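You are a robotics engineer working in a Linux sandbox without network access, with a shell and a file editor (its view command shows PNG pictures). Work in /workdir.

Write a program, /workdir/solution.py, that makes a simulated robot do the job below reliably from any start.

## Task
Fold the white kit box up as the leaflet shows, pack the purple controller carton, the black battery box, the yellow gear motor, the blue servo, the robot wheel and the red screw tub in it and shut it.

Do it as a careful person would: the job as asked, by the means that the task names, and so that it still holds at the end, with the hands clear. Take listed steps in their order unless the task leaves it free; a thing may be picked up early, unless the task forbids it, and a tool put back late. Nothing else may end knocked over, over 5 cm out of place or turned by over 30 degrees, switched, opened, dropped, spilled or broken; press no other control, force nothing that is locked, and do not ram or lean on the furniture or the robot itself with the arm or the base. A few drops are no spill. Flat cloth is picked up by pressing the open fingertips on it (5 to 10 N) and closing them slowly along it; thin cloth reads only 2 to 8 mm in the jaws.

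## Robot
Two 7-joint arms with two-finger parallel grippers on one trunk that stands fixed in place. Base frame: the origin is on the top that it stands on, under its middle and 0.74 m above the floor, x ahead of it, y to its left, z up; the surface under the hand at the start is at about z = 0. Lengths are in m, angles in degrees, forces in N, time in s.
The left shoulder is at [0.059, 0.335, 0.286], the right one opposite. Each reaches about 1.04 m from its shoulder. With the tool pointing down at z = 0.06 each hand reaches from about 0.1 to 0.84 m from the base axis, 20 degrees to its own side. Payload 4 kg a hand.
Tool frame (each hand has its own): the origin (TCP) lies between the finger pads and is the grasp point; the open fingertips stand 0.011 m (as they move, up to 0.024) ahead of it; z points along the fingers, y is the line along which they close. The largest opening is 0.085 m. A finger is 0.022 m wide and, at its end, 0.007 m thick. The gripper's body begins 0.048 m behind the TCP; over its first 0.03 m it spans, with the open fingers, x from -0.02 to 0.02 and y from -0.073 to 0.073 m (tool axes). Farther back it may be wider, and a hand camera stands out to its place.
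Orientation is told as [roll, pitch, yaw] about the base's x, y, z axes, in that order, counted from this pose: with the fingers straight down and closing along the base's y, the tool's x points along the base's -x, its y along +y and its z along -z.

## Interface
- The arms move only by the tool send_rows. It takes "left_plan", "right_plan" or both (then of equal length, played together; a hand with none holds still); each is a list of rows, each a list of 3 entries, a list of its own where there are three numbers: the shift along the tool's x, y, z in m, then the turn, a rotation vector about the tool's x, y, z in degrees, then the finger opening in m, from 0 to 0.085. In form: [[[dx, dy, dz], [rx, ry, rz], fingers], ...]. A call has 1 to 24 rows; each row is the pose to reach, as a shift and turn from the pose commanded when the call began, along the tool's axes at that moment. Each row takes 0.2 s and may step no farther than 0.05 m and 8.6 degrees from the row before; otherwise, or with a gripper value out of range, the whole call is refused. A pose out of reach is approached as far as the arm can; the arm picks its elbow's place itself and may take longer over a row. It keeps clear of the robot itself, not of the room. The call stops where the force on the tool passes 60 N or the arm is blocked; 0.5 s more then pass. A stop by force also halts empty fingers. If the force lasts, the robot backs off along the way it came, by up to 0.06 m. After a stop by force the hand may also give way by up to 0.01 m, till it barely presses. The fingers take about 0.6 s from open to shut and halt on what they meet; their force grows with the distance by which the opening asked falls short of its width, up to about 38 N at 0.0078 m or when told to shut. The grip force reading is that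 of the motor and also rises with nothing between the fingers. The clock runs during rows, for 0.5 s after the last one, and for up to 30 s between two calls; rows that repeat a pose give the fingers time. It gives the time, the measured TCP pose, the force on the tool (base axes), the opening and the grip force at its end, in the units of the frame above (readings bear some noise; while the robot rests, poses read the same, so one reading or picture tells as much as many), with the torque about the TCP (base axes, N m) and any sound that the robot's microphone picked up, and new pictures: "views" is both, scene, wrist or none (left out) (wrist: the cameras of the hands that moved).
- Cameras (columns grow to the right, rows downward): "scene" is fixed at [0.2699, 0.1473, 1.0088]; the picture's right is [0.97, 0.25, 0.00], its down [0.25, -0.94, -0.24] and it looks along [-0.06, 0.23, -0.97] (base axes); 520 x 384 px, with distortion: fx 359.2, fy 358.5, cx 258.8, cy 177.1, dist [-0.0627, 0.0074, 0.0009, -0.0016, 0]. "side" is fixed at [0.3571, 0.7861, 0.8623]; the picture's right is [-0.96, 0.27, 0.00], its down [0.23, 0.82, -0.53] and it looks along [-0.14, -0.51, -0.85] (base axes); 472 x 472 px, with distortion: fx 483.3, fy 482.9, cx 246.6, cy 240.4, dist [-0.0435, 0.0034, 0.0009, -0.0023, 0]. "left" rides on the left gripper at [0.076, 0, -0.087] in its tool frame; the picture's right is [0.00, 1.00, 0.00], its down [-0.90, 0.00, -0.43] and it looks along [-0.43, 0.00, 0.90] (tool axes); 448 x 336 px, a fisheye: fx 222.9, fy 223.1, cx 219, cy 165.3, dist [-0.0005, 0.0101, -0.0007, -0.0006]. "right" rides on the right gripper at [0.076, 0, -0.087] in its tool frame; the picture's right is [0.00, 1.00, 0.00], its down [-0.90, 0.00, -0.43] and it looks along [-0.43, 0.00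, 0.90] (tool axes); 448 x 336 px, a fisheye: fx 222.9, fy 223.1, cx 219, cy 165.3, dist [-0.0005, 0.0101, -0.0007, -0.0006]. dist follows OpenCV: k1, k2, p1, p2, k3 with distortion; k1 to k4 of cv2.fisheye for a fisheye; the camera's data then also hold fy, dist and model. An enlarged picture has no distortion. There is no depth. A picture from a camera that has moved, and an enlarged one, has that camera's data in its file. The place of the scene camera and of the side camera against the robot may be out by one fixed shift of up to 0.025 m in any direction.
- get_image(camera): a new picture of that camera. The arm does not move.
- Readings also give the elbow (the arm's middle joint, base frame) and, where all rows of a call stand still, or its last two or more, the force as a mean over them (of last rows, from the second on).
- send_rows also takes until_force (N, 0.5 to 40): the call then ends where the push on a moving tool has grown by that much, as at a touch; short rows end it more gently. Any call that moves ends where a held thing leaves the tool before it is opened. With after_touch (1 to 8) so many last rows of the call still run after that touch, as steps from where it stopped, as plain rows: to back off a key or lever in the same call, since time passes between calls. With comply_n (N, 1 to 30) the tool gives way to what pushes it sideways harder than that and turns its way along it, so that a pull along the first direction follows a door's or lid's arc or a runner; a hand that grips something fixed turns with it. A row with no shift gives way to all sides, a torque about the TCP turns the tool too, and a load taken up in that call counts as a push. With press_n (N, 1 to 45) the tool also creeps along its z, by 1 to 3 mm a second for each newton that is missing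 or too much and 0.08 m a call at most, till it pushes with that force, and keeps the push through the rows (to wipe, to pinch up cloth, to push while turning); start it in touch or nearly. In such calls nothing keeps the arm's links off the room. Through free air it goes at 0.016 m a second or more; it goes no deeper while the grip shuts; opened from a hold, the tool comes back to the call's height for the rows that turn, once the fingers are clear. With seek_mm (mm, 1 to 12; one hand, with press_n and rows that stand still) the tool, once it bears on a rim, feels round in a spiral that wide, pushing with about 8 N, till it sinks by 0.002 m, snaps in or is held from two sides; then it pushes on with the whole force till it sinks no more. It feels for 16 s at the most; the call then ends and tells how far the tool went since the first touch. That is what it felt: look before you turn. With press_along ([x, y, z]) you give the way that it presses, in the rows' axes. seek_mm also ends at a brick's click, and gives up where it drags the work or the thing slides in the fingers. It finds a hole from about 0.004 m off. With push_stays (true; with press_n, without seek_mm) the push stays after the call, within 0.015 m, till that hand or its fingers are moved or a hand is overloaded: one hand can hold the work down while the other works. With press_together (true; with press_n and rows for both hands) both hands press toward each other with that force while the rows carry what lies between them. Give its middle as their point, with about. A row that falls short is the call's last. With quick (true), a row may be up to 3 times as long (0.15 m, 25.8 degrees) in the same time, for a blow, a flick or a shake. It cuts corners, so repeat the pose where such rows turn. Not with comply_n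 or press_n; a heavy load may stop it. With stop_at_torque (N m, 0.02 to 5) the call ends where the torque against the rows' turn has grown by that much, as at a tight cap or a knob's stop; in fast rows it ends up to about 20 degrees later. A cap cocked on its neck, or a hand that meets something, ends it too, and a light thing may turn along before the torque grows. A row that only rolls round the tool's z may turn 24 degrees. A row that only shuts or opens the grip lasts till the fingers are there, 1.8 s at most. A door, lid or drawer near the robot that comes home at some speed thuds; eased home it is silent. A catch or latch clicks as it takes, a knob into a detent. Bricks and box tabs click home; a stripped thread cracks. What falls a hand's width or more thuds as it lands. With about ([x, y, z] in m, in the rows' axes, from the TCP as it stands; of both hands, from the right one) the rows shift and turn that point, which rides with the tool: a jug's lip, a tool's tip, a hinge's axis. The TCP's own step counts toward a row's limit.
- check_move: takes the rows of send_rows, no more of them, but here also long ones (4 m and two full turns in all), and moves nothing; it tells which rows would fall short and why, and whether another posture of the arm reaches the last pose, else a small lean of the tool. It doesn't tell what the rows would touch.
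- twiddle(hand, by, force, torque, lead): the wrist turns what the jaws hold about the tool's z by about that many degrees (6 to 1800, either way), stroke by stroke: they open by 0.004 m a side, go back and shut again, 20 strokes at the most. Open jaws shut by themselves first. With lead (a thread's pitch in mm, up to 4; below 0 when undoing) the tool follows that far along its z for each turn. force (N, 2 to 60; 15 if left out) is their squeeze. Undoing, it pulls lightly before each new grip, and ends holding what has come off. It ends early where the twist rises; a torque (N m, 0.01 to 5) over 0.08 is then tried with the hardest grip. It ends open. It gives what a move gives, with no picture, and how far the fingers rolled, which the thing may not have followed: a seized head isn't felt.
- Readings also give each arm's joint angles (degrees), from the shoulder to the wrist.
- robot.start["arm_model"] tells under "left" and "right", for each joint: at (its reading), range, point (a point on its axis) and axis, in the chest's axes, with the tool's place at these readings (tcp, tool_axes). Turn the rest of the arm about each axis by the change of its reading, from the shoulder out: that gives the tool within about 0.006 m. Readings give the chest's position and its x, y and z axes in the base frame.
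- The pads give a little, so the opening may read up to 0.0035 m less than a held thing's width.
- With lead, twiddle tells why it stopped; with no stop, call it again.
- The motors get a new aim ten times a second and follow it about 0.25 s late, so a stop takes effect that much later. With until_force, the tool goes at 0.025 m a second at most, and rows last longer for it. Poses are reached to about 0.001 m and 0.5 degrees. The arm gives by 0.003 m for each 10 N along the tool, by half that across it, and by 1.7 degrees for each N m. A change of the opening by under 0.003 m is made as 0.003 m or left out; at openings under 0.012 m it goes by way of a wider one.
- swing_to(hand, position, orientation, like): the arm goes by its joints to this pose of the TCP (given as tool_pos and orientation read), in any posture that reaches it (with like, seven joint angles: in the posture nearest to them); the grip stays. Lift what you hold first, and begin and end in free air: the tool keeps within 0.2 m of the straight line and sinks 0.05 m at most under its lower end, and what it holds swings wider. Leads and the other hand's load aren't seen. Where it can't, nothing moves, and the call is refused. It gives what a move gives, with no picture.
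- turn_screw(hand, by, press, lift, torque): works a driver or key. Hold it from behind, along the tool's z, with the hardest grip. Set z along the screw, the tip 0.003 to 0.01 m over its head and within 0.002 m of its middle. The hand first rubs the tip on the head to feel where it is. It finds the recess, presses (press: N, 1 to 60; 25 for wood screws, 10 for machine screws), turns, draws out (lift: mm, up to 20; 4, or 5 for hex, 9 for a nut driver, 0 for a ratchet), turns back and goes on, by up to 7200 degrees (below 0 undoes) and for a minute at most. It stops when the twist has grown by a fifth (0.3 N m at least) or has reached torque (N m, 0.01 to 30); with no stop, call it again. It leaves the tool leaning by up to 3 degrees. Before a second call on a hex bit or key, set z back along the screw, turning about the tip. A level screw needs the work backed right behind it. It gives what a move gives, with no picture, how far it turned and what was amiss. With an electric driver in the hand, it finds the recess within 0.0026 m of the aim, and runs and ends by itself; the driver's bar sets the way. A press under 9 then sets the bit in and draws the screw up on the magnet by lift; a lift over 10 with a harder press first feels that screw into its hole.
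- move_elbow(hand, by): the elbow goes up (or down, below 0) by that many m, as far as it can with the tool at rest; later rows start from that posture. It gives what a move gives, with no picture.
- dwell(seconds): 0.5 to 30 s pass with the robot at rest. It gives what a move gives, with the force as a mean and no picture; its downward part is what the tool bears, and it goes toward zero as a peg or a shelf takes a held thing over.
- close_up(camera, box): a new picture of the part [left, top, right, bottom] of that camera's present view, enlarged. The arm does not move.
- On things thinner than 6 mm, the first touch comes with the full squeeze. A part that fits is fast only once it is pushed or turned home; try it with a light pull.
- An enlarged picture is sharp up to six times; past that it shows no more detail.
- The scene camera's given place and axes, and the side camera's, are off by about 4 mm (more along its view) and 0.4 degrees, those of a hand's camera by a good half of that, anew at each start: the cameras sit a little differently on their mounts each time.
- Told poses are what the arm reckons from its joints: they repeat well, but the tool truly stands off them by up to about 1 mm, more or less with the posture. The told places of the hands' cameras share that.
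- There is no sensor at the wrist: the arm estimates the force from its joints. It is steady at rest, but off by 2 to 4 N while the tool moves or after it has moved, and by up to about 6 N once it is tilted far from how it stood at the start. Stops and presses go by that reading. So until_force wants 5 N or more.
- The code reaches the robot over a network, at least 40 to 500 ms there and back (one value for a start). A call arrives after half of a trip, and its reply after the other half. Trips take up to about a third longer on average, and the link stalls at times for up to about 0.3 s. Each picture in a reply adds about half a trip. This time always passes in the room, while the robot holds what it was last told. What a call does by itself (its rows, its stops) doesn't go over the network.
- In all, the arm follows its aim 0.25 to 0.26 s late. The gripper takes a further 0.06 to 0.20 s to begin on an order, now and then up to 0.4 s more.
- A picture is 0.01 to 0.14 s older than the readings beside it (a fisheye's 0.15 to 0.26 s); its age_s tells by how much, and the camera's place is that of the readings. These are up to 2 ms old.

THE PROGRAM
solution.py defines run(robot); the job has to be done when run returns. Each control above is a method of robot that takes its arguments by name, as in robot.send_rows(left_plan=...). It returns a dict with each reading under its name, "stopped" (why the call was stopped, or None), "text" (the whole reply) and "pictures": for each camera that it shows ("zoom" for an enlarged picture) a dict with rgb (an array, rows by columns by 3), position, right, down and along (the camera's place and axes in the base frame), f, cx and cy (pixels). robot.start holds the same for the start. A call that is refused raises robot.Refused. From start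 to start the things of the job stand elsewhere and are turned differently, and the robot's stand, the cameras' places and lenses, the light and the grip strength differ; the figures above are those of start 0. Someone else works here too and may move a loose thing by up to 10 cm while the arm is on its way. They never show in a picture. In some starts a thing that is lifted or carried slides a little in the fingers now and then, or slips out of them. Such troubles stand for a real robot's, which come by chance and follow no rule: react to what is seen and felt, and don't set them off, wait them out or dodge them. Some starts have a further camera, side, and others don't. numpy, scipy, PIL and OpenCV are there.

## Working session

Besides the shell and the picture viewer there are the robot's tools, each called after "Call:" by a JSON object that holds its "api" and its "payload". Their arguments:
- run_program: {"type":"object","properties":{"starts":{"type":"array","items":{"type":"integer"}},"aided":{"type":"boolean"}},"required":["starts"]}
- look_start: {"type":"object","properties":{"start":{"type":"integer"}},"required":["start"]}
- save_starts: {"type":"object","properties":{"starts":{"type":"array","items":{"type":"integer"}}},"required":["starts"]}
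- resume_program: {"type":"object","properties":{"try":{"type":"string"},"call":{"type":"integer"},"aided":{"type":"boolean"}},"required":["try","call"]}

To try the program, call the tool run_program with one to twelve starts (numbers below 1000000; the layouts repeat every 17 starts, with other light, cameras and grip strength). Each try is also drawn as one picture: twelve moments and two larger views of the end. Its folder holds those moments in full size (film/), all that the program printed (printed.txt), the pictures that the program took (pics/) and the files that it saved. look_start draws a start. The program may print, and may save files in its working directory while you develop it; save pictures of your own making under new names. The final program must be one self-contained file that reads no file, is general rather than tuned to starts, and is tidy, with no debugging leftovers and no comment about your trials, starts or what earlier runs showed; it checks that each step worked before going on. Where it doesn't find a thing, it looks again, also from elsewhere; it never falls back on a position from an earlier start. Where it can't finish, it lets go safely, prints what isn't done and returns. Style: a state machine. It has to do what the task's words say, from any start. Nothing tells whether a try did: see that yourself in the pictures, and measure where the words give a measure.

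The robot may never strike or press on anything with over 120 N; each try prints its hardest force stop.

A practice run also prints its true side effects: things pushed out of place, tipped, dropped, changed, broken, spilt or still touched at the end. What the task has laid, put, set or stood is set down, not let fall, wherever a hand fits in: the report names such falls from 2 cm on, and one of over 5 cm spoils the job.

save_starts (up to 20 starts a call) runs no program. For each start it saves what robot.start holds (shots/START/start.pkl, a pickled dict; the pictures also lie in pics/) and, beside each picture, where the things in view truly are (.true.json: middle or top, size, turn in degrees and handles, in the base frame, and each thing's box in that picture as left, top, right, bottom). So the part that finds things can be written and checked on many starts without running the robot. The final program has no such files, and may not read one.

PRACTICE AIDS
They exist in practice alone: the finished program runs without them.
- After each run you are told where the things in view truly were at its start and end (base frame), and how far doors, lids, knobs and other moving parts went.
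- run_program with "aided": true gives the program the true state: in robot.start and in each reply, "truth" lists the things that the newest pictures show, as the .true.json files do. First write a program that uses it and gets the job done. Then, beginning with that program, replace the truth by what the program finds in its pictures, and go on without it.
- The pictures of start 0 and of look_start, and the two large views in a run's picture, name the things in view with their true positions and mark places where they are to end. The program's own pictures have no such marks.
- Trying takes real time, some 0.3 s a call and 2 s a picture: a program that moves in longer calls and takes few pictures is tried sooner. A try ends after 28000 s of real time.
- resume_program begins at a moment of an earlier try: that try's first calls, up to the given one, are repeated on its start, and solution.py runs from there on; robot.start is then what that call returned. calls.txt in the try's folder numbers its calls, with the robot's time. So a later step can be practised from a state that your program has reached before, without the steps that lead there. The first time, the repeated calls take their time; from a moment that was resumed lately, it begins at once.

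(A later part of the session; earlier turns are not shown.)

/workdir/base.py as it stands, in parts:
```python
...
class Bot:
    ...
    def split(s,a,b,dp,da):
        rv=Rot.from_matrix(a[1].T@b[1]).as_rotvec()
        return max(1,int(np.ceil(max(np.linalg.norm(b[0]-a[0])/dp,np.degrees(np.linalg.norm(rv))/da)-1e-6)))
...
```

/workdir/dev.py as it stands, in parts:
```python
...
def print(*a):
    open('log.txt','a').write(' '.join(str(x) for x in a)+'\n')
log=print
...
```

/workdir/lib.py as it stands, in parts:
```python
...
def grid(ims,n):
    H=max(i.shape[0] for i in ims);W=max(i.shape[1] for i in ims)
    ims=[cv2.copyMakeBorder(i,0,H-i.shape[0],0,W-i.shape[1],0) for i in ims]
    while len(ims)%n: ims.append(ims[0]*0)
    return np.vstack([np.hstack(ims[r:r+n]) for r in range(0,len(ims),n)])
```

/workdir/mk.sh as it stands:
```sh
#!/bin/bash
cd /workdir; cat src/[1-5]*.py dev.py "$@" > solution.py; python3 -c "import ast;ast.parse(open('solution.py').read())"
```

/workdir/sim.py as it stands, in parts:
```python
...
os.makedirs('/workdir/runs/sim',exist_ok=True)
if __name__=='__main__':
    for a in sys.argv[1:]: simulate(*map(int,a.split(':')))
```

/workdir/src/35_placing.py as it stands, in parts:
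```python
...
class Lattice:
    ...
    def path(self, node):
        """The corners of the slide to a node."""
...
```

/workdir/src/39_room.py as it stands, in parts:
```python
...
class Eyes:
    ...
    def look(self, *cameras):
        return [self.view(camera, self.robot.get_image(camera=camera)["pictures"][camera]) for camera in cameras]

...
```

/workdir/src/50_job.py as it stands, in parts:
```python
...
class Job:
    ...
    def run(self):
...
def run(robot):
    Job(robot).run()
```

```bash
cd /workdir && cat > e26.py <<'E'
def dev_hook(j):
    if int(abs(j.hands.reading['left_tool_pos'][0])*1e4)%2: j.eyes.fixed=['scene']; log('NO SIDE')
E
./mk.sh e26.py
```

```text
(no output)
```

Call:
{"api": "run_program", "payload": {"starts": [18,19,20,21,23,24], "aided": true}}

```text
start 18: the program ran to its end; ended at 953 s after 443 calls; force stops 1, the hardest at 68 N; side effects: kit box lid is still touched; picture: runs/049_start18/film.png
truly, at the start (base frame, m): white kit box middle [0.31, 0.35, 0.001], turned 127.0 degrees; purple controller carton middle [0.608, 0.663, 0.013], turned -115.0 degrees; white kit box inside top [0.31, 0.349, 0.002], turned 127.0 degrees; black battery box middle [0.569, 0.584, 0.013], turned -118.0 degrees; yellow gear motor middle [0.539, 0.697, 0.014], turned -114.0 degrees; blue servo middle [0.502, 0.617, 0.012], turned -117.0 degrees; robot wheel middle [0.471, 0.73, 0.013], turned -113.0 degrees; red screw tub middle [0.432, 0.651, 0.014], turned -116.0 degrees; box leaflet middle [0.548, 0.109, 0.133], turned -137.0 degrees; white kit box left side middle [0.388, 0.249, 0.001], turned to 0.0 degrees (shut 90.0, open 0.0); white kit box left back ear middle [0.308, 0.188, 0.001], turned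 to 0.0 degrees (shut 90.0, open 0.0); goods tray middle [0.52, 0.657, 0.005], turned -116.0 degrees; white kit box right front ear middle [0.314, 0.513, 0.001], turned to -0.0 degrees (shut 90.0, open 0.0); white kit box inner wall middle [0.436, 0.446, 0.001], turned to -0.0 degrees (shut 90.0, open 0.0); white kit box left front ear middle [0.468, 0.311, 0.001], turned to -0.0 degrees (shut 90.0, open 0.0); white kit box wall top middle [0.414, 0.429, 0.001], turned to -0.0 degrees (shut 90.0, open 0.0)
truly, at the end (base frame, m): white kit box middle [0.579, 0.336, 0.003], turned 31.0 degrees; purple controller carton middle [0.634, 0.34, 0.012], turned 121.0 degrees; white kit box inside top [0.579, 0.337, 0.004], turned 31.0 degrees; black battery box middle [0.524, 0.326, 0.013], turned 126.0 degrees; yellow gear motor middle [0.595, 0.318, 0.013], turned 123.0 degrees; blue servo middle [0.613, 0.384, 0.012], turned 122.0 degrees; robot wheel middle [0.553, 0.288, 0.012], turned 171.0 degrees; white kit box lid middle [0.551, 0.384, 0.114], turned to 52.2 degrees (shut 90.0, open 0.0); white kit box lid flap middle [0.582, 0.332, 0.177], turned to 51.3 degrees (shut 90.0, open 0.0); white kit box right lid wing middle [0.644, 0.416, 0.106], turned to 92.8 degrees (shut 90.0, open 0.0); white kit box back wall middle [0.537, 0.408, 0.029], turned to 68.5 degrees (shut 90.0, open 0.0); white kit box right back ear middle [0.615, 0.426, 0.031], turned to 116.3 degrees (shut 90.0, open 0.0); white kit box right side middle [0.667, 0.387, 0.029], turned to 89.1 degrees (shut 90.0, open 0.0); white kit box wall top middle [0.617, 0.273, 0.054], turned to 87.5 degrees (shut 90.0, open 0.0); white kit box left side middle [0.493, 0.284, 0.029], turned to 89.1 degrees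 (shut 90.0, open 0.0); white kit box inner wall middle [0.615, 0.276, 0.028], turned to 91.7 degrees (shut 90.0, open 0.0)
truly, parts that move: white kit box left side turns from 90 (shut) to 0 (open) degrees: 0 at the start, 0 to 163.7 on the way, 89.1 at the end; white kit box left back ear turns from 90 (shut) to 0 (open) degrees: 0 at the start, -74.3 to 172 on the way, 89 at the end; white kit box right front ear turns from 90 (shut) to 0 (open) degrees: -0 at the start, -76.2 to 172 on the way, 89.6 at the end; white kit box inner wall turns from 90 (shut) to 0 (open) degrees: -0 at the start, -0.6 to 121.2 on the way, 91.7 at the end; white kit box left front ear turns from 90 (shut) to 0 (open) degrees: -0 at the start, -71.9 to 172 on the way, 89.6 at the end; white kit box wall top turns from 90 (shut) to 0 (open) degrees: -0 at the start, -0.6 to 90.5 on the way, 87.5 at the end; white kit box back wall turns from 90 (shut) to 0 (open) degrees: -0 at the start, -0.5 to 86.4 on the way, 68.5 at the end; white kit box left lid wing turns from 90 (shut) to 0 (open) degrees: 0 at the start, 0 to 172 on the way, 92.8 at the end

start 19: the program ran to its end; ended at 1122 s after 513 calls; force stops 0; side effects: none; picture: runs/049_start19/film.png
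truly, at the start (base frame, m): white kit box middle [0.327, 0.381, 0.001], turned 117.0 degrees; purple controller carton middle [0.62, 0.603, 0.013], turned -132.0 degrees; white kit box inside top [0.326, 0.381, 0.002], turned 117.0 degrees; black battery box middle [0.561, 0.539, 0.013], turned -135.0 degrees; yellow gear motor middle [0.564, 0.655, 0.014], turned -131.0 degrees; blue servo middle [0.506, 0.589, 0.012], turned -134.0 degrees; robot wheel middle [0.509, 0.706, 0.013], turned -130.0 degrees; red screw tub middle [0.449, 0.642, 0.014], turned -133.0 degrees; box leaflet middle [0.534, 0.149, 0.133], turned -132.0 degrees; white kit box left back ear middle [0.297, 0.222, 0.001], turned to 0.0 degrees (shut 90.0, open 0.0); white kit box left lid wing middle [0.202, 0.183, 0.001], turned to 0.0 degrees (shut 90.0, open 0.0); white kit box left side middle [0.386, 0.268, 0.001], turned to 0.0 degrees (shut 90.0, open 0.0); white kit box right front ear middle [0.359, 0.541, 0.001], turned to -0.0 degrees (shut 90.0, open 0.0); white kit box right side middle [0.269, 0.494, 0.001], turned to 0.0 degrees (shut 90.0, open 0.0); white kit box right back ear middle [0.18, 0.448, 0.001], turned to 0.0 degrees (shut 90.0, open 0.0); white kit box left front ear middle [0.476, 0.315, 0.001], turned to -0.0 degrees (shut 90.0, open 0.0)
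truly, at the end (base frame, m): white kit box middle [0.238, 0.169, 0.001], turned -26.0 degrees; purple controller carton middle [0.265, 0.11, 0.011], turned -116.0 degrees; white kit box inside top [0.239, 0.17, 0.002], turned -26.0 degrees; black battery box middle [0.195, 0.19, 0.011], turned -115.0 degrees; yellow gear motor middle [0.222, 0.13, 0.012], turned -116.0 degrees; blue servo middle [0.288, 0.153, 0.01], turned 59.0 degrees; robot wheel middle [0.175, 0.147, 0.011], turned -45.0 degrees; red screw tub middle [0.242, 0.17, 0.012], turned 119.0 degrees; white kit box lid flap middle [0.358, 0.42, 0.027], turned to 64.6 degrees (shut 90.0, open 0.0); white kit box right lid wing middle [0.412, 0.309, 0.025], turned to 93.0 degrees (shut 90.0, open 0.0); white kit box lid middle [0.324, 0.348, 0.005], turned to -1.1 degrees (shut 90.0, open 0.0); white kit box left lid wing middle [0.238, 0.392, 0.025], turned to 92.7 degrees (shut 90.0, open 0.0); white kit box back wall middle [0.282, 0.26, 0.002], turned to 2.3 degrees (shut 90.0, open 0.0); white kit box right back ear middle [0.334, 0.201, 0.027], turned to 92.8 degrees (shut 90.0, open 0.0); white kit box left back ear middle [0.203, 0.263, 0.028], turned to 94.5 degrees (shut 90.0, open 0.0); white kit box right side middle [0.329, 0.125, 0.028], turned to 89.9 degrees (shut 90.0, open 0.0)
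truly, parts that move: white kit box left back ear turns from 90 (shut) to 0 (open) degrees: 0 at the start, -66.9 to 172 on the way, 94.5 at the end; white kit box left lid wing turns from 90 (shut) to 0 (open) degrees: 0 at the start, 0 to 172 on the way, 92.7 at the end; white kit box left side turns from 90 (shut) to 0 (open) degrees: 0 at the start, 0 to 162 on the way, 89.5 at the end; white kit box right front ear turns from 90 (shut) to 0 (open) degrees: -0 at the start, -76.7 to 172 on the way, 89.6 at the end; white kit box right side turns from 90 (shut) to 0 (open) degrees: 0 at the start, 0 to 165.5 on the way, 89.9 at the end; white kit box right back ear turns from 90 (shut) to 0 (open) degrees: 0 at the start, -82 to 172 on the way, 92.8 at the end; white kit box left front ear turns from 90 (shut) to 0 (open) degrees: -0 at the start, -66.7 to 172 on the way, 89.6 at the end; white kit box back wall turns from 90 (shut) to 0 (open) degrees: -0 at the start, -0.3 to 19.2 on the way, 2.3 at the end

start 20: the program ran to its end; ended at 1099 s after 459 calls; force stops 0; side effects: none; picture: runs/049_start20/film.png
truly, at the start (base frame, m): white kit box middle [0.293, 0.362, 0.001], turned 130.0 degrees; purple controller carton middle [0.611, 0.609, 0.013], turned -147.0 degrees; white kit box inside top [0.292, 0.362, 0.002], turned 130.0 degrees; black battery box middle [0.536, 0.562, 0.013], turned -150.0 degrees; yellow gear motor middle [0.571, 0.673, 0.014], turned -146.0 degrees; blue servo middle [0.497, 0.625, 0.012], turned -149.0 degrees; robot wheel middle [0.531, 0.738, 0.013], turned -145.0 degrees; red screw tub middle [0.456, 0.691, 0.014], turned -148.0 degrees; white kit box inner wall middle [0.414,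 0.464, 0.001], turned to -0.0 degrees (shut 90.0, open 0.0); white kit box wall top middle [0.392, 0.446, 0.001], turned to -0.0 degrees (shut 90.0, open 0.0); white kit box front wall middle [0.37, 0.427, 0.001], turned to -0.0 degrees (shut 90.0, open 0.0); goods tray middle [0.533, 0.65, 0.005], turned -148.0 degrees; white kit box right front ear middle [0.289, 0.525, 0.001], turned to -0.0 degrees (shut 90.0, open 0.0); box leaflet middle [0.509, 0.189, 0.133], turned -128.0 degrees; white kit box left front ear middle [0.452, 0.33, 0.001], turned to -0.0 degrees (shut 90.0, open 0.0); white kit box left back ear middle [0.297, 0.2, 0.001], turned to 0.0 degrees (shut 90.0, open 0.0)
truly, at the end (base frame, m): white kit box middle [0.262, 0.265, 0.001], turned -7.0 degrees; purple controller carton middle [0.304, 0.219, 0.011], turned -97.0 degrees; white kit box inside top [0.262, 0.266, 0.002], turned -7.0 degrees; black battery box middle [0.215, 0.272, 0.011], turned -95.0 degrees; yellow gear motor middle [0.261, 0.224, 0.012], turned -96.0 degrees; blue servo middle [0.313, 0.269, 0.01], turned -94.0 degrees; robot wheel middle [0.212, 0.224, 0.011], turned 159.0 degrees; red screw tub middle [0.266, 0.269, 0.012], turned 9.0 degrees; white kit box left front ear middle [0.183, 0.202, 0.027], turned to 89.6 degrees (shut 90.0, open 0.0); white kit box left side middle [0.162, 0.277, 0.028], turned to 91.4 degrees (shut 90.0, open 0.0); white kit box wall top middle [0.253, 0.193, 0.054], turned to 96.3 degrees (shut 90.0, open 0.0); white kit box left lid wing middle [0.178, 0.375, 0.115], turned to 92.7 degrees (shut 90.0, open 0.0); white kit box inner wall middle [0.254, 0.196, 0.027], turned to 82.9 degrees (shut 90.0, open 0.0); white kit box front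 wall middle [0.253, 0.191, 0.028], turned to 89.5 degrees (shut 90.0, open 0.0); white kit box left back ear middle [0.199, 0.345, 0.027], turned to 90.3 degrees (shut 90.0, open 0.0); white kit box lid flap middle [0.275, 0.371, 0.191], turned to 66.6 degrees (shut 90.0, open 0.0)
truly, parts that move: white kit box inner wall turns from 90 (shut) to 0 (open) degrees: -0 at the start, -0 to 106.8 on the way, 82.9 at the end; white kit box wall top turns from 90 (shut) to 0 (open) degrees: -0 at the start, -0.1 to 99.8 on the way, 96.3 at the end; white kit box front wall turns from 90 (shut) to 0 (open) degrees: -0 at the start, -0 to 89.8 on the way, 89.5 at the end; white kit box right front ear turns from 90 (shut) to 0 (open) degrees: -0 at the start, -75.9 to 172 on the way, 89.6 at the end; white kit box left front ear turns from 90 (shut) to 0 (open) degrees: -0 at the start, -73 to 172.1 on the way, 89.6 at the end; white kit box left back ear turns from 90 (shut) to 0 (open) degrees: 0 at the start, -78 to 172 on the way, 90.3 at the end; white kit box back wall turns from 90 (shut) to 0 (open) degrees: -0 at the start, -0.2 to 87.2 on the way, 87 at the end; white kit box left side turns from 90 (shut) to 0 (open) degrees: 0 at the start, 0 to 164 on the way, 91.4 at the end

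start 21: the program ran to its end; ended at 831 s after 371 calls; force stops 0; side effects: none; picture: runs/049_start21/film.png
truly, at the start (base frame, m): white kit box middle [0.298, 0.37, 0.001], turned 110.0 degrees; purple controller carton middle [0.62, 0.601, 0.013], turned -140.0 degrees; white kit box inside top [0.297, 0.369, 0.002], turned 110.0 degrees; black battery box middle [0.551, 0.546, 0.013], turned -143.0 degrees; yellow gear motor middle [0.572, 0.66, 0.014], turned -139.0 degrees; blue servo middle [0.505, 0.604, 0.012], turned -142.0 degrees; robot wheel middle [0.524, 0.72, 0.013], turned -138.0 degrees; red screw tub middle [0.456, 0.665, 0.014], turned -141.0 degrees; box leaflet middle [0.499, 0.135, 0.133], turned -122.0 degrees; white kit box wall top middle [0.42, 0.413, 0.001], turned to -0.0 degrees (shut 90.0, open 0.0); white kit box inner wall middle [0.447, 0.423, 0.001], turned to -0.0 degrees (shut 90.0, open 0.0); white kit box front wall middle [0.393, 0.404, 0.001], turned to -0.0 degrees (shut 90.0, open 0.0); white kit box right front ear middle [0.351, 0.524, 0.001], turned to -0.0 degrees (shut 90.0, open 0.0); white kit box left front ear middle [0.436, 0.284, 0.001], turned to -0.0 degrees (shut 90.0, open 0.0); white kit box right side middle [0.255, 0.49, 0.001], turned to 0.0 degrees (shut 90.0, open 0.0); white kit box left side middle [0.34, 0.25, 0.001], turned to 0.0 degrees (shut 90.0, open 0.0)
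truly, at the end (base frame, m): white kit box middle [0.269, 0.314, 0.001], turned 149.0 degrees; purple controller carton middle [0.244, 0.363, 0.011], turned 59.0 degrees; white kit box inside top [0.268, 0.313, 0.002], turned 149.0 degrees; black battery box middle [0.535, 0.571, 0.013], turned -143.0 degrees; yellow gear motor middle [0.285, 0.339, 0.012], turned 58.0 degrees; blue servo middle [0.505, 0.604, 0.012], turned -142.0 degrees; robot wheel middle [0.322, 0.314, 0.011], turned 160.0 degrees; red screw tub middle [0.456, 0.665, 0.014], turned -141.0 degrees; white kit box left lid wing middle [0.247, 0.091, 0.022], turned to 93.5 degrees (shut 90.0, open 0.0); goods tray middle [0.538, 0.633, 0.005], turned -141.0 degrees; white kit box lid flap middle [0.125, 0.074, 0.022], turned to 65.1 degrees (shut 90.0, open 0.0); white kit box lid middle [0.166, 0.143, 0.001], turned to -0.0 degrees (shut 90.0, open 0.0); white kit box left back ear middle [0.295, 0.216, 0.027], turned to 95.5 degrees (shut 90.0, open 0.0); white kit box back wall middle [0.216, 0.227, 0.001], turned to 0.0 degrees (shut 90.0, open 0.0); white kit box right lid wing middle [0.082, 0.19, 0.022], turned to 93.2 degrees (shut 90.0, open 0.0); white kit box right back ear middle [0.17, 0.291, 0.027], turned to 94.5 degrees (shut 90.0, open 0.0)
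truly, parts that move: white kit box wall top turns from 90 (shut) to 0 (open) degrees: -0 at the start, -0 to 89.1 on the way, 89.1 at the end; white kit box inner wall turns from 90 (shut) to 0 (open) degrees: -0 at the start, -0 to 105.7 on the way, 90.1 at the end; white kit box front wall turns from 90 (shut) to 0 (open) degrees: -0 at the start, -0 to 89.7 on the way, 89.5 at the end; white kit box right front ear turns from 90 (shut) to 0 (open) degrees: -0 at the start, -77 to 172 on the way, 89.6 at the end; white kit box left front ear turns from 90 (shut) to 0 (open) degrees: -0 at the start, -73.6 to 172 on the way, 89.6 at the end; white kit box right side turns from 90 (shut) to 0 (open) degrees: 0 at the start, 0 to 165.5 on the way, 89.8 at the end; white kit box left side turns from 90 (shut) to 0 (open) degrees: 0 at the start, 0 to 164.2 on the way, 89.7 at the end; white kit box left back ear turns from 90 (shut) to 0 (open) degrees: 0 at the start, -79.1 to 172 on the way, 95.5 at the end

start 23: the program ran to its end; ended at 870 s after 404 calls; force stops 0; side effects: none; picture: runs/049_start23/film.png
truly, at the start (base frame, m): white kit box middle [0.275, 0.306, 0.001], turned 146.0 degrees; purple controller carton middle [0.543, 0.549, 0.013], turned -131.0 degrees; white kit box inside top [0.275, 0.305, 0.002], turned 146.0 degrees; black battery box middle [0.484, 0.484, 0.013], turned -134.0 degrees; yellow gear motor middle [0.487, 0.6, 0.014], turned -130.0 degrees; blue servo middle [0.429, 0.533, 0.012], turned -133.0 degrees; robot wheel middle [0.431, 0.651, 0.013], turned -129.0 degrees; red screw tub middle [0.371, 0.586, 0.014], turned -132.0 degrees; box leaflet middle [0.467, 0.069, 0.133], turned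 -138.0 degrees; white kit box left lid wing middle [0.259, 0.073, 0.001], turned to 0.0 degrees (shut 90.0, open 0.0); white kit box left back ear middle [0.324, 0.152, 0.001], turned to 0.0 degrees (shut 90.0, open 0.0); white kit box inner wall middle [0.365, 0.437, 0.001], turned to -0.0 degrees (shut 90.0, open 0.0); white kit box wall top middle [0.349, 0.414, 0.001], turned to -0.0 degrees (shut 90.0, open 0.0); goods tray middle [0.457, 0.567, 0.005], turned -132.0 degrees; white kit box front wall middle [0.333, 0.39, 0.001], turned to -0.0 degrees (shut 90.0, open 0.0); white kit box left front ear middle [0.438, 0.318, 0.001], turned to -0.0 degrees (shut 90.0, open 0.0)
truly, at the end (base frame, m): white kit box middle [0.398, 0.323, 0.001], turned 55.0 degrees; white kit box inside top [0.398, 0.324, 0.002], turned 55.0 degrees; white kit box wall top middle [0.458, 0.282, 0.054], turned to 88.5 degrees (shut 90.0, open 0.0); white kit box lid middle [0.395, 0.326, 0.053], turned to 92.2 degrees (shut 90.0, open 0.0); white kit box lid flap middle [0.453, 0.285, 0.029], turned to 87.9 degrees (shut 90.0, open 0.0); white kit box inner wall middle [0.456, 0.284, 0.028], turned to 90.7 degrees (shut 90.0, open 0.0); white kit box front wall middle [0.46, 0.281, 0.028], turned to 89.5 degrees (shut 90.0, open 0.0); white kit box right front ear middle [0.499, 0.341, 0.028], turned to 89.6 degrees (shut 90.0, open 0.0); white kit box right lid wing middle [0.452, 0.403, 0.032], turned to 93.1 degrees (shut 90.0, open 0.0); white kit box left lid wing middle [0.343, 0.245, 0.032], turned to 92.8 degrees (shut 90.0, open 0.0); white kit box right side middle [0.456, 0.407, 0.028], turned to 89.3 degrees (shut 90.0, open 0.0); white kit box left side middle [0.341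, 0.24, 0.028], turned to 89.3 degrees (shut 90.0, open 0.0); white kit box back wall middle [0.337, 0.366, 0.028], turned to 88.8 degrees (shut 90.0, open 0.0); white kit box right back ear middle [0.38, 0.424, 0.028], turned to 89.6 degrees (shut 90.0, open 0.0); box leaflet middle [0.467, 0.069, 0.133], turned -138.0 degrees; yellow polishing cloth middle [0.695, 0.379, 0.018], its own corners [[0.733, 0.313, 0.001], [0.803, 0.362, 0.007], [0.62, 0.423, 0.001], [0.6, 0.297, 0.001]], 29% lying open
truly, parts that move: white kit box left lid wing turns from 90 (shut) to 0 (open) degrees: 0 at the start, 0 to 172 on the way, 92.8 at the end; white kit box left back ear turns from 90 (shut) to 0 (open) degrees: 0 at the start, -74.4 to 172 on the way, 92.7 at the end; white kit box inner wall turns from 90 (shut) to 0 (open) degrees: -0 at the start, -0 to 97.7 on the way, 90.7 at the end; white kit box wall top turns from 90 (shut) to 0 (open) degrees: -0 at the start, -0 to 98.9 on the way, 88.5 at the end; white kit box front wall turns from 90 (shut) to 0 (open) degrees: -0 at the start, -0.1 to 90 on the way, 89.5 at the end; white kit box left front ear turns from 90 (shut) to 0 (open) degrees: -0 at the start, -71.9 to 172 on the way, 89.6 at the end; white kit box back wall turns from 90 (shut) to 0 (open) degrees: -0 at the start, -0.2 to 88.8 on the way, 88.8 at the end; white kit box lid turns from 90 (shut) to 0 (open) degrees: 0 at the start, -1.1 to 92.2 on the way, 92.2 at the end

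start 24: the program ran to its end; ended at 899 s after 448 calls; force stops 0; side effects: none; picture: runs/049_start24/film.png
truly, at the start (base frame, m): white kit box middle [0.288, 0.365, 0.001], turned 143.0 degrees; purple controller carton middle [0.616, 0.633, 0.013], turned -127.0 degrees; white kit box inside top [0.288, 0.365, 0.002], turned 143.0 degrees; black battery box middle [0.562, 0.563, 0.013], turned -130.0 degrees; yellow gear motor middle [0.555, 0.679, 0.014], turned -126.0 degrees; blue servo middle [0.503, 0.608, 0.012], turned -129.0 degrees; robot wheel middle [0.495, 0.726, 0.013], turned -125.0 degrees; red screw tub middle [0.441, 0.656, 0.014], turned -128.0 degrees; goods tray middle [0.528, 0.645, 0.005], turned -128.0 degrees; box leaflet middle [0.524, 0.168, 0.133], turned -137.0 degrees; white kit box inner wall middle [0.384, 0.492, 0.001], turned to -0.0 degrees (shut 90.0, open 0.0); white kit box wall top middle [0.367, 0.469, 0.001], turned to -0.0 degrees (shut 90.0, open 0.0); white kit box front wall middle [0.35, 0.446, 0.001], turned to -0.0 degrees (shut 90.0, open 0.0); white kit box left lid wing middle [0.26, 0.133, 0.001], turned to 0.0 degrees (shut 90.0, open 0.0); white kit box right front ear middle [0.248, 0.523, 0.001], turned to -0.0 degrees (shut 90.0, open 0.0); white kit box left back ear middle [0.329, 0.208, 0.001], turned to 0.0 degrees (shut 90.0, open 0.0)
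truly, at the end (base frame, m): white kit box middle [0.31, 0.066, 0.001], turned 48.0 degrees; purple controller carton middle [0.36, 0.085, 0.011], turned 137.0 degrees; white kit box inside top [0.309, 0.067, 0.002], turned 48.0 degrees; black battery box middle [0.257, 0.051, 0.011], turned 137.0 degrees; yellow gear motor middle [0.32, 0.064, 0.012], turned 139.0 degrees; blue servo middle [0.324, 0.132, 0.01], turned -49.0 degrees; robot wheel middle [0.298, 0.016, 0.011], turned 50.0 degrees; red screw tub middle [0.286, 0.096, 0.012], turned 73.0 degrees; white kit box right lid wing middle [0.315, 0.192, 0.114], turned to 90.9 degrees (shut 90.0, open 0.0); white kit box lid flap middle [0.254, 0.116, 0.195], turned to 52.7 degrees (shut 90.0, open 0.0); white kit box lid middle [0.235, 0.134, 0.112], turned to 45.9 degrees (shut 90.0, open 0.0); white kit box right back ear middle [0.307, 0.167, 0.028], turned to 93.5 degrees (shut 90.0, open 0.0); white kit box right side middle [0.378, 0.141, 0.028], turned to 89.2 degrees (shut 90.0, open 0.0); white kit box back wall middle [0.242, 0.127, 0.021], turned to 49.8 degrees (shut 90.0, open 0.0); white kit box left lid wing middle [0.185, 0.048, 0.114], turned to 90.7 degrees (shut 90.0, open 0.0); white kit box right front ear middle [0.412, 0.071, 0.028], turned to 89.6 degrees (shut 90.0, open 0.0)
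truly, parts that move: white kit box inner wall turns from 90 (shut) to 0 (open) degrees: -0 at the start, -0.1 to 102.7 on the way, 89.7 at the end; white kit box wall top turns from 90 (shut) to 0 (open) degrees: -0 at the start, -0.2 to 99.3 on the way, 89.5 at the end; white kit box front wall turns from 90 (shut) to 0 (open) degrees: -0 at the start, -0 to 89.8 on the way, 89.5 at the end; white kit box left lid wing turns from 90 (shut) to 0 (open) degrees: 0 at the start, 0 to 172 on the way, 90.7 at the end; white kit box right front ear turns from 90 (shut) to 0 (open) degrees: -0 at the start, -75.6 to 172 on the way, 89.6 at the end; white kit box left back ear turns from 90 (shut) to 0 (open) degrees: 0 at the start, -63.2 to 172 on the way, 93.7 at the end; white kit box back wall turns from 90 (shut) to 0 (open) degrees: -0 at the start, -0.3 to 86.9 on the way, 49.8 at the end; white kit box left side turns from 90 (shut) to 0 (open) degrees: 0 at the start, 0 to 161.1 on the way, 89.6 at the end
```

```bash
cd /workdir; ./F.sh 049
```

```text
# runs/049_start18 survey:@0 ls@32 rs@51 lbe@67 rfe@84 lfe@101 slide:@118 rbe@128 
  !!-> FAILED rbe=18/? pinch 0.0032 moved 15,-7  votes [-1462  -693  -188     0  -526  -813  -812]
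 rbe@146 fw@163 iw@179 seat:@191 
  stopped send_rows stopped in row 24 (right hand): the arm was blocked; the commanded pose is now the measured one
  inner wall: stopped in row 24 (right hand): the arm was blocked; the commanded pose is now the measured one
 recover:@192 
  !!-> FAILED fw=50/? wt=46/? iw=46/? pinch 0.0065 moved 4,-3  votes [-10140      0  -3335 -10751]
 iw@200 seat:@211 
  sound click, click
 rw@220 lw@236 slide:@252 tf@262 seek:@277 +pcc@282 +ygm@299 +rw@316 +bbb@333 
  ?item box left False [0.424, 0.34, 0.011]
 seek:@351 +rst@356 +bs@373 count:@390 bw@395 l@407 
  !!-> FAILED bw=80/? ld=55/? tf=56/? pinch 0.0 moved 24,2  votes [-25202 -24806 -21964 -16515      0   -840  -1955]
 slide:@425 
  move None
 l@425 
  stopped send_rows stopped in row 9 (left hand): the force on the tool passed its limit at 68 N (the readings are from after the stop); the commanded pose is now the measured one
  lid: stopped in row 9 (left hand): the force on the tool passed its limit at 68 N (the readings are from after the stop); the commanded pose is now the measured one
 recover:@438 
  !!-> FAILED bw=68/? ld=51/? tf=56/? pinch 0.0 moved 95,-42 rbe:89>115 votes [-43854 -49368 -14886      0  -3605  -4285  -4870]
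 slide:@443 
  move None
 slide:@443 
  move None
 slide:@443 
  move None
 slide:@443 
  move None
 slide:@443 
  move None
 slide:@443 
  move None
 slide:@443 
  move None
 slide:@443 
  move None
 give_up:@443 
  Not done: lid
  END t=953
# runs/049_start19 
  NO SIDE
 survey:@0 rs@27 ls@44 lbe@59 rfe@75 lfe@91 slide:@107 rbe@120 fw@136 iw@151 seat:@162 
  !!-> FAILED fw=51/? wt=50/? iw=49/? pinch 0.0061 moved 2,1  votes [-7945     0 -3188 -8342]
 iw@171 seat:@182 
  sound click, click
 tf@190 rw@205 lw@221 seek:@237 
  ?item motor left False [0.57  0.662 0.   ]
  ?item motor right False [0.57  0.662 0.   ]
  ?item motor right False [0.57  0.662 0.   ]
 +pcc@253 
  ?item carton left True err -0.4,8.1,0
 +bs@271 
  ?item servo left False [0.295, 0.254, 0.01]
 seek:@288 
  ?item servo left False [0.295, 0.254, 0.01]
  ?item servo left False [0.295, 0.254, 0.01]
 +ygm@300 
  ?item motor left False [0.57  0.662 0.   ]
 seek:@303 +ygm@307 
  ?item motor left False [0.57  0.662 0.   ]
 seek:@310 +ygm@314 
  ?item motor left False [0.57  0.662 0.   ]
 seek:@317 +ygm@322 
  ?item motor left False [0.57  0.662 0.   ]
 seek:@326 +ygm@332 
  ?item motor left False [0.57  0.662 0.   ]
 seek:@337 +ygm@341 
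  ?item motor left False [0.57  0.662 0.   ]
 seek:@344 +ygm@349 
  ?item motor left False [0.57  0.662 0.   ]
 seek:@352 +rw@357 +ygm@380 +rst@398 slide:@415 +bbb@424 
  ?item box left False [0.253, 0.317, 0.011]
 seek:@442 count:@446 
  ?item box right True err -82.2,-50.8,18
 bw@451 
  !!-> FAILED bw=4/? pinch 0.06 moved 21,0  votes [     0  -7421 -12024  -3145]
 bw@464 
  !!-> FAILED bw=4/? pinch 0.06 moved 23,0  votes [     0  -7086 -12154  -3343]
 bw@476 
  !!-> FAILED bw=6/? pinch 0.06 moved 20,0  votes [     0  -7516 -11939  -2926]
 bw@488 
  !!-> FAILED bw=5/? pinch 0.0605 moved 21,0  votes [     0  -8381 -12843  -3293]
 bw@500 
  !!-> FAILED bw=5/? pinch 0.0605 moved 20,-1  votes [     0  -8909 -13574  -3706]
 give_up:@513 
  Not done: back wall, lid
  END t=1121
# runs/049_start20 
  NO SIDE
 survey:@0 rs@30 ls@46 lbe@61 rfe@77 slide:@93 lfe@104 rbe@120 
  stopped send_rows stopped in row 5 (left hand): the held thing left the tool; the commanded pose is now the measured one
 fw@137 iw@152 seat:@163 
  sound click, click
 slide:@171 lw@182 tf@197 rw@211 seek:@227 +bs@231 +pcc@249 +ygm@267 
  ?item motor left True err 7.4,4.3,0
  ?item motor left False [0.27  0.247 0.   ]
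 seek:@287 +rst@291 slide:@309 
  ?lesc seen box 282,370,-8 d0.8 err 0.2,-4.3,0.2 wt=54/94 iw=95/86
 +bbb@318 
  ?item box left False [0.536, 0.562, 0.013]
 seek:@321 +bbb@325 
  ?lesc seen box 282,371,-8 d0.7 err 0.1,-3.6,0.3 wt=53/94 iw=95/86
 +rw@342 
  ?lesc seen box 281,371,-8 d0.8 err 0.7,-4.9,0.3 wt=51/94 iw=95/86
 count:@359 
  ?lesc seen box 277,372,-9 d0.8 err 0.2,-4.0,0.6 wt=45/94 iw=95/86
 bw@363 
  ?lesc seen box 277,372,-9 d0.7 err 0.1,-4.0,0.5
  !!-> FAILED bw=1/? pinch 0.0604 moved 27,0  votes [ -526     0 -4925 -1040]
 bw@375 
  !!-> FAILED bw=1/? pinch 0.06 moved 24,0  votes [ -480     0 -4687 -1111]
 bw@387 
  !!-> FAILED bw=3/? pinch 0.06 moved 24,1  votes [ -509     0 -4832 -1145]
 bw@399 
  !!-> FAILED bw=7/? pinch 0.0604 moved 17,0  votes [ -702     0 -4718  -848]
 bw@412 l@423 
  !!-> FAILED bw=81/? ld=51/? tf=62/? pinch 0.0 moved 27,3  votes [-25566 -23157 -19596 -17929      0  -4555  -5634]
 slide:@439 
  ?lesc seen box 248,301,81 d1.5 err 34.6,18.2,88.8 wt=18/96 iw=90/83 ld=53/40 ls=83/91 lfe=83/90 lbe=81/90
 slide:@449 
  lid: no free way for the arms
 recover:@449 
  ?lerisc seen box 246,300,82 d1.4 err 33.4,19.9,89.4 wt=18/96 iw=90/83 ls=80/91 lfe=83/90 lbe=82/90
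 slide:@453 
  lid: no free way for the arms
 recover:@453 
  ?lerisc seen box 245,300,82 d1.4 err 33.1,20.8,89.6 wt=18/96 iw=90/83 ls=80/91 lfe=83/90 lbe=83/90
 slide:@456 
  lid: no free way for the arms
 recover:@456 
  ?lerisc seen box 240,298,82 d1.0 err 30.7,25.1,89.9 fw=81/90 wt=18/96 iw=90/83 ls=81/91 lfe=82/90
 slide:@459 
  move None
 slide:@459 
  move None
 slide:@459 
  move None
 slide:@459 
  move None
 give_up:@459 
  Not done: lid
  END t=1082
# runs/049_start21 survey:@0 rs@33 ls@59 rfe@75 lbe@92 slide:@109 rbe@119 lfe@136 fw@153 iw@169 
  stopped send_rows stopped in row 24 (right hand): the held thing left the tool; the commanded pose is now the measured one
 seat:@180 
  sound click, click
 slide:@189 rw@201 tf@218 lw@234 seek:@250 +rw@255 +bbb@272 
  stopped send_rows stopped in row 3 (left hand): the force on the tool changed by as much as was asked; the commanded pose now lies on the row's line, as far along as the tool got
 seek:@278 +ygm@283 +bbb@301 
  ?item box left True err -12.5,-0.5,89
 +pcc@304 
  ?item carton left False [0.244, 0.363, 0.011]
 seek:@322 +bbb@327 +bbb@330 
  ?item box left False [0.535, 0.571, 0.013]
 seek:@333 +bbb@338 
  ?item box left False [0.535, 0.571, 0.013]
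 seek:@341 +bbb@346 
  ?item box left True err -13.6,-1.0,87
 +bbb@349 +bbb@352 
  ?item box left False [0.535, 0.571, 0.013]
 seek:@355 +bbb@360 
  ?item box left False [0.535, 0.571, 0.013]
 seek:@363 +bbb@368 
  ?item box left False [0.535, 0.571, 0.013]
 give_up:@371 
  Not done: black battery box, blue servo, red screw tub, back wall, lid
  END t=830
# runs/049_start23 survey:@0 ls@31 slide:@47 rs@56 rfe@72 lbe@89 lfe@106 slide:@123 rbe@133 fw@150 iw@166 seat:@177 
  sound click, click
 slide:@186 tf@196 lw@211 rw@227 seek:@243 +pcc@248 +bbb@266 
  ?item box left False [0.36, 0.284, 0.011]
 seek:@283 +ygm@288 +bs@305 +rw@322 +rst@339 count:@356 
  ?item box left False [0.361, 0.283, 0.011]
  ?item box left True err 33.0,131.1,78
 slide:@366 bw@375 l@387 
  The box is folded, packed and shut.
  END t=867
# runs/049_start24 survey:@0 ls@32 slide:@50 rs@60 lbe@76 rfe@93 lfe@110 slide:@127 rbe@138 fw@155 iw@171 seat:@182 
  sound click, click
 slide:@191 lw@202 tf@218 rw@233 seek:@249 +bs@254 +pcc@272 +rst@290 +ygm@310 
  ?item motor left True err 5.2,8.0,2
  stopped send_rows stopped in row 4 (left hand): the force on the tool changed by as much as was asked; the commanded pose now lies on the row's line, as far along as the tool got
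  ?item motor left False [0.273 0.268 0.   ] TILT 21
 seek:@329 
  ?item motor left True err -0.9,-0.7,0 TILT 21
 +bbb@334 slide:@352 +rw@361 count:@380 
  ?item box left True err 140.3,29.4,45
  ?item motor left True err 0.3,3.0,1 TILT 20
 bw@385 l@397 
  !!-> FAILED bw=80/? ld=57/? tf=47/? pinch 0.0 moved 16,1  votes [-24545 -21508 -18613 -17239      0  -5572  -7107]
 l@415 
  leriscsi lost box 285,269,0 d13.9 err -23.0,203.5,-47.7 bw=89/54 ld=91/49 tf=88/53 lbe=80/94 rbe=78/94
  lescsi lost box 285,269,0 d13.9 err -23.0,203.5,-47.7 bw=89/50 ld=91/46 tf=88/53 lbe=80/94 rbe=78/94
  lescsi lost box 285,269,0 d13.9 err -23.0,203.5,-47.7 bw=89/50 ld=91/46 tf=88/53 rbe=78/94
  riscsi lost box 285,269,0 d13.9 err -23.0,203.5,-47.7 bw=89/50 ld=91/46 tf=88/53 rbe=78/94
  The box is folded, packed and shut.
  END t=897
```

```bash
cd /workdir && cat > pic.py <<'E'
# pic.py out-cols run:call[:cam] ... : picture taken at a get_image call (or the next one after it)
import sys,glob,re,cv2,lib,os
def pics_of(run):
    calls=[l.split() for l in open(f'runs/{run}/calls.txt')]; ids=[int(c[0]) for c in calls if c[3]=='get_image']
    fs=sorted(f for f in glob.glob(f'runs/{run}/pics/*.png') if not os.path.basename(f).startswith('000'))
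    return list(zip(ids,fs))
if __name__=='__main__':
    ims=[]
    for a in sys.argv[2:]:
        run,call,*cam=a.split(':'); run=os.path.basename(glob.glob(f'runs/{int(run.split("_")[0]):03d}_start{run.split("_")[1]}')[0])
        c,f=[(c,f) for c,f in pics_of(run) if c>=int(call) and (cam[0] in f if cam else 'left' in f or 'right' in f)][0]
        im=cv2.imread(f); sc=float(os.environ.get('SC',1)); im=cv2.resize(im,None,fx=sc,fy=sc,interpolation=cv2.INTER_AREA)
        ims.append(cv2.putText(im,'%s:%d'%(run[9:],c),(4,16),0,0.55,(0,255,255),1))
    cv2.imwrite('v/a.png',lib.grid(ims,int(sys.argv[1])))
E
python3 -c "
import pic
P=pic.pics_of('049_start19'); print(len(P), len(open('runs/049_start19/calls.txt').read().split('get_image'))-1, P[-2:])"; python3 pic.py 3 49_19:300 49_19:253 49_19:286 49_21:330 49_21:301 49_21:320 49_24:310 49_24:380 49_23:281
```

```text
195 195 [(511, 'runs/049_start19/pics/539_right.png'), (512, 'runs/049_start19/pics/540_scene.png')]
```

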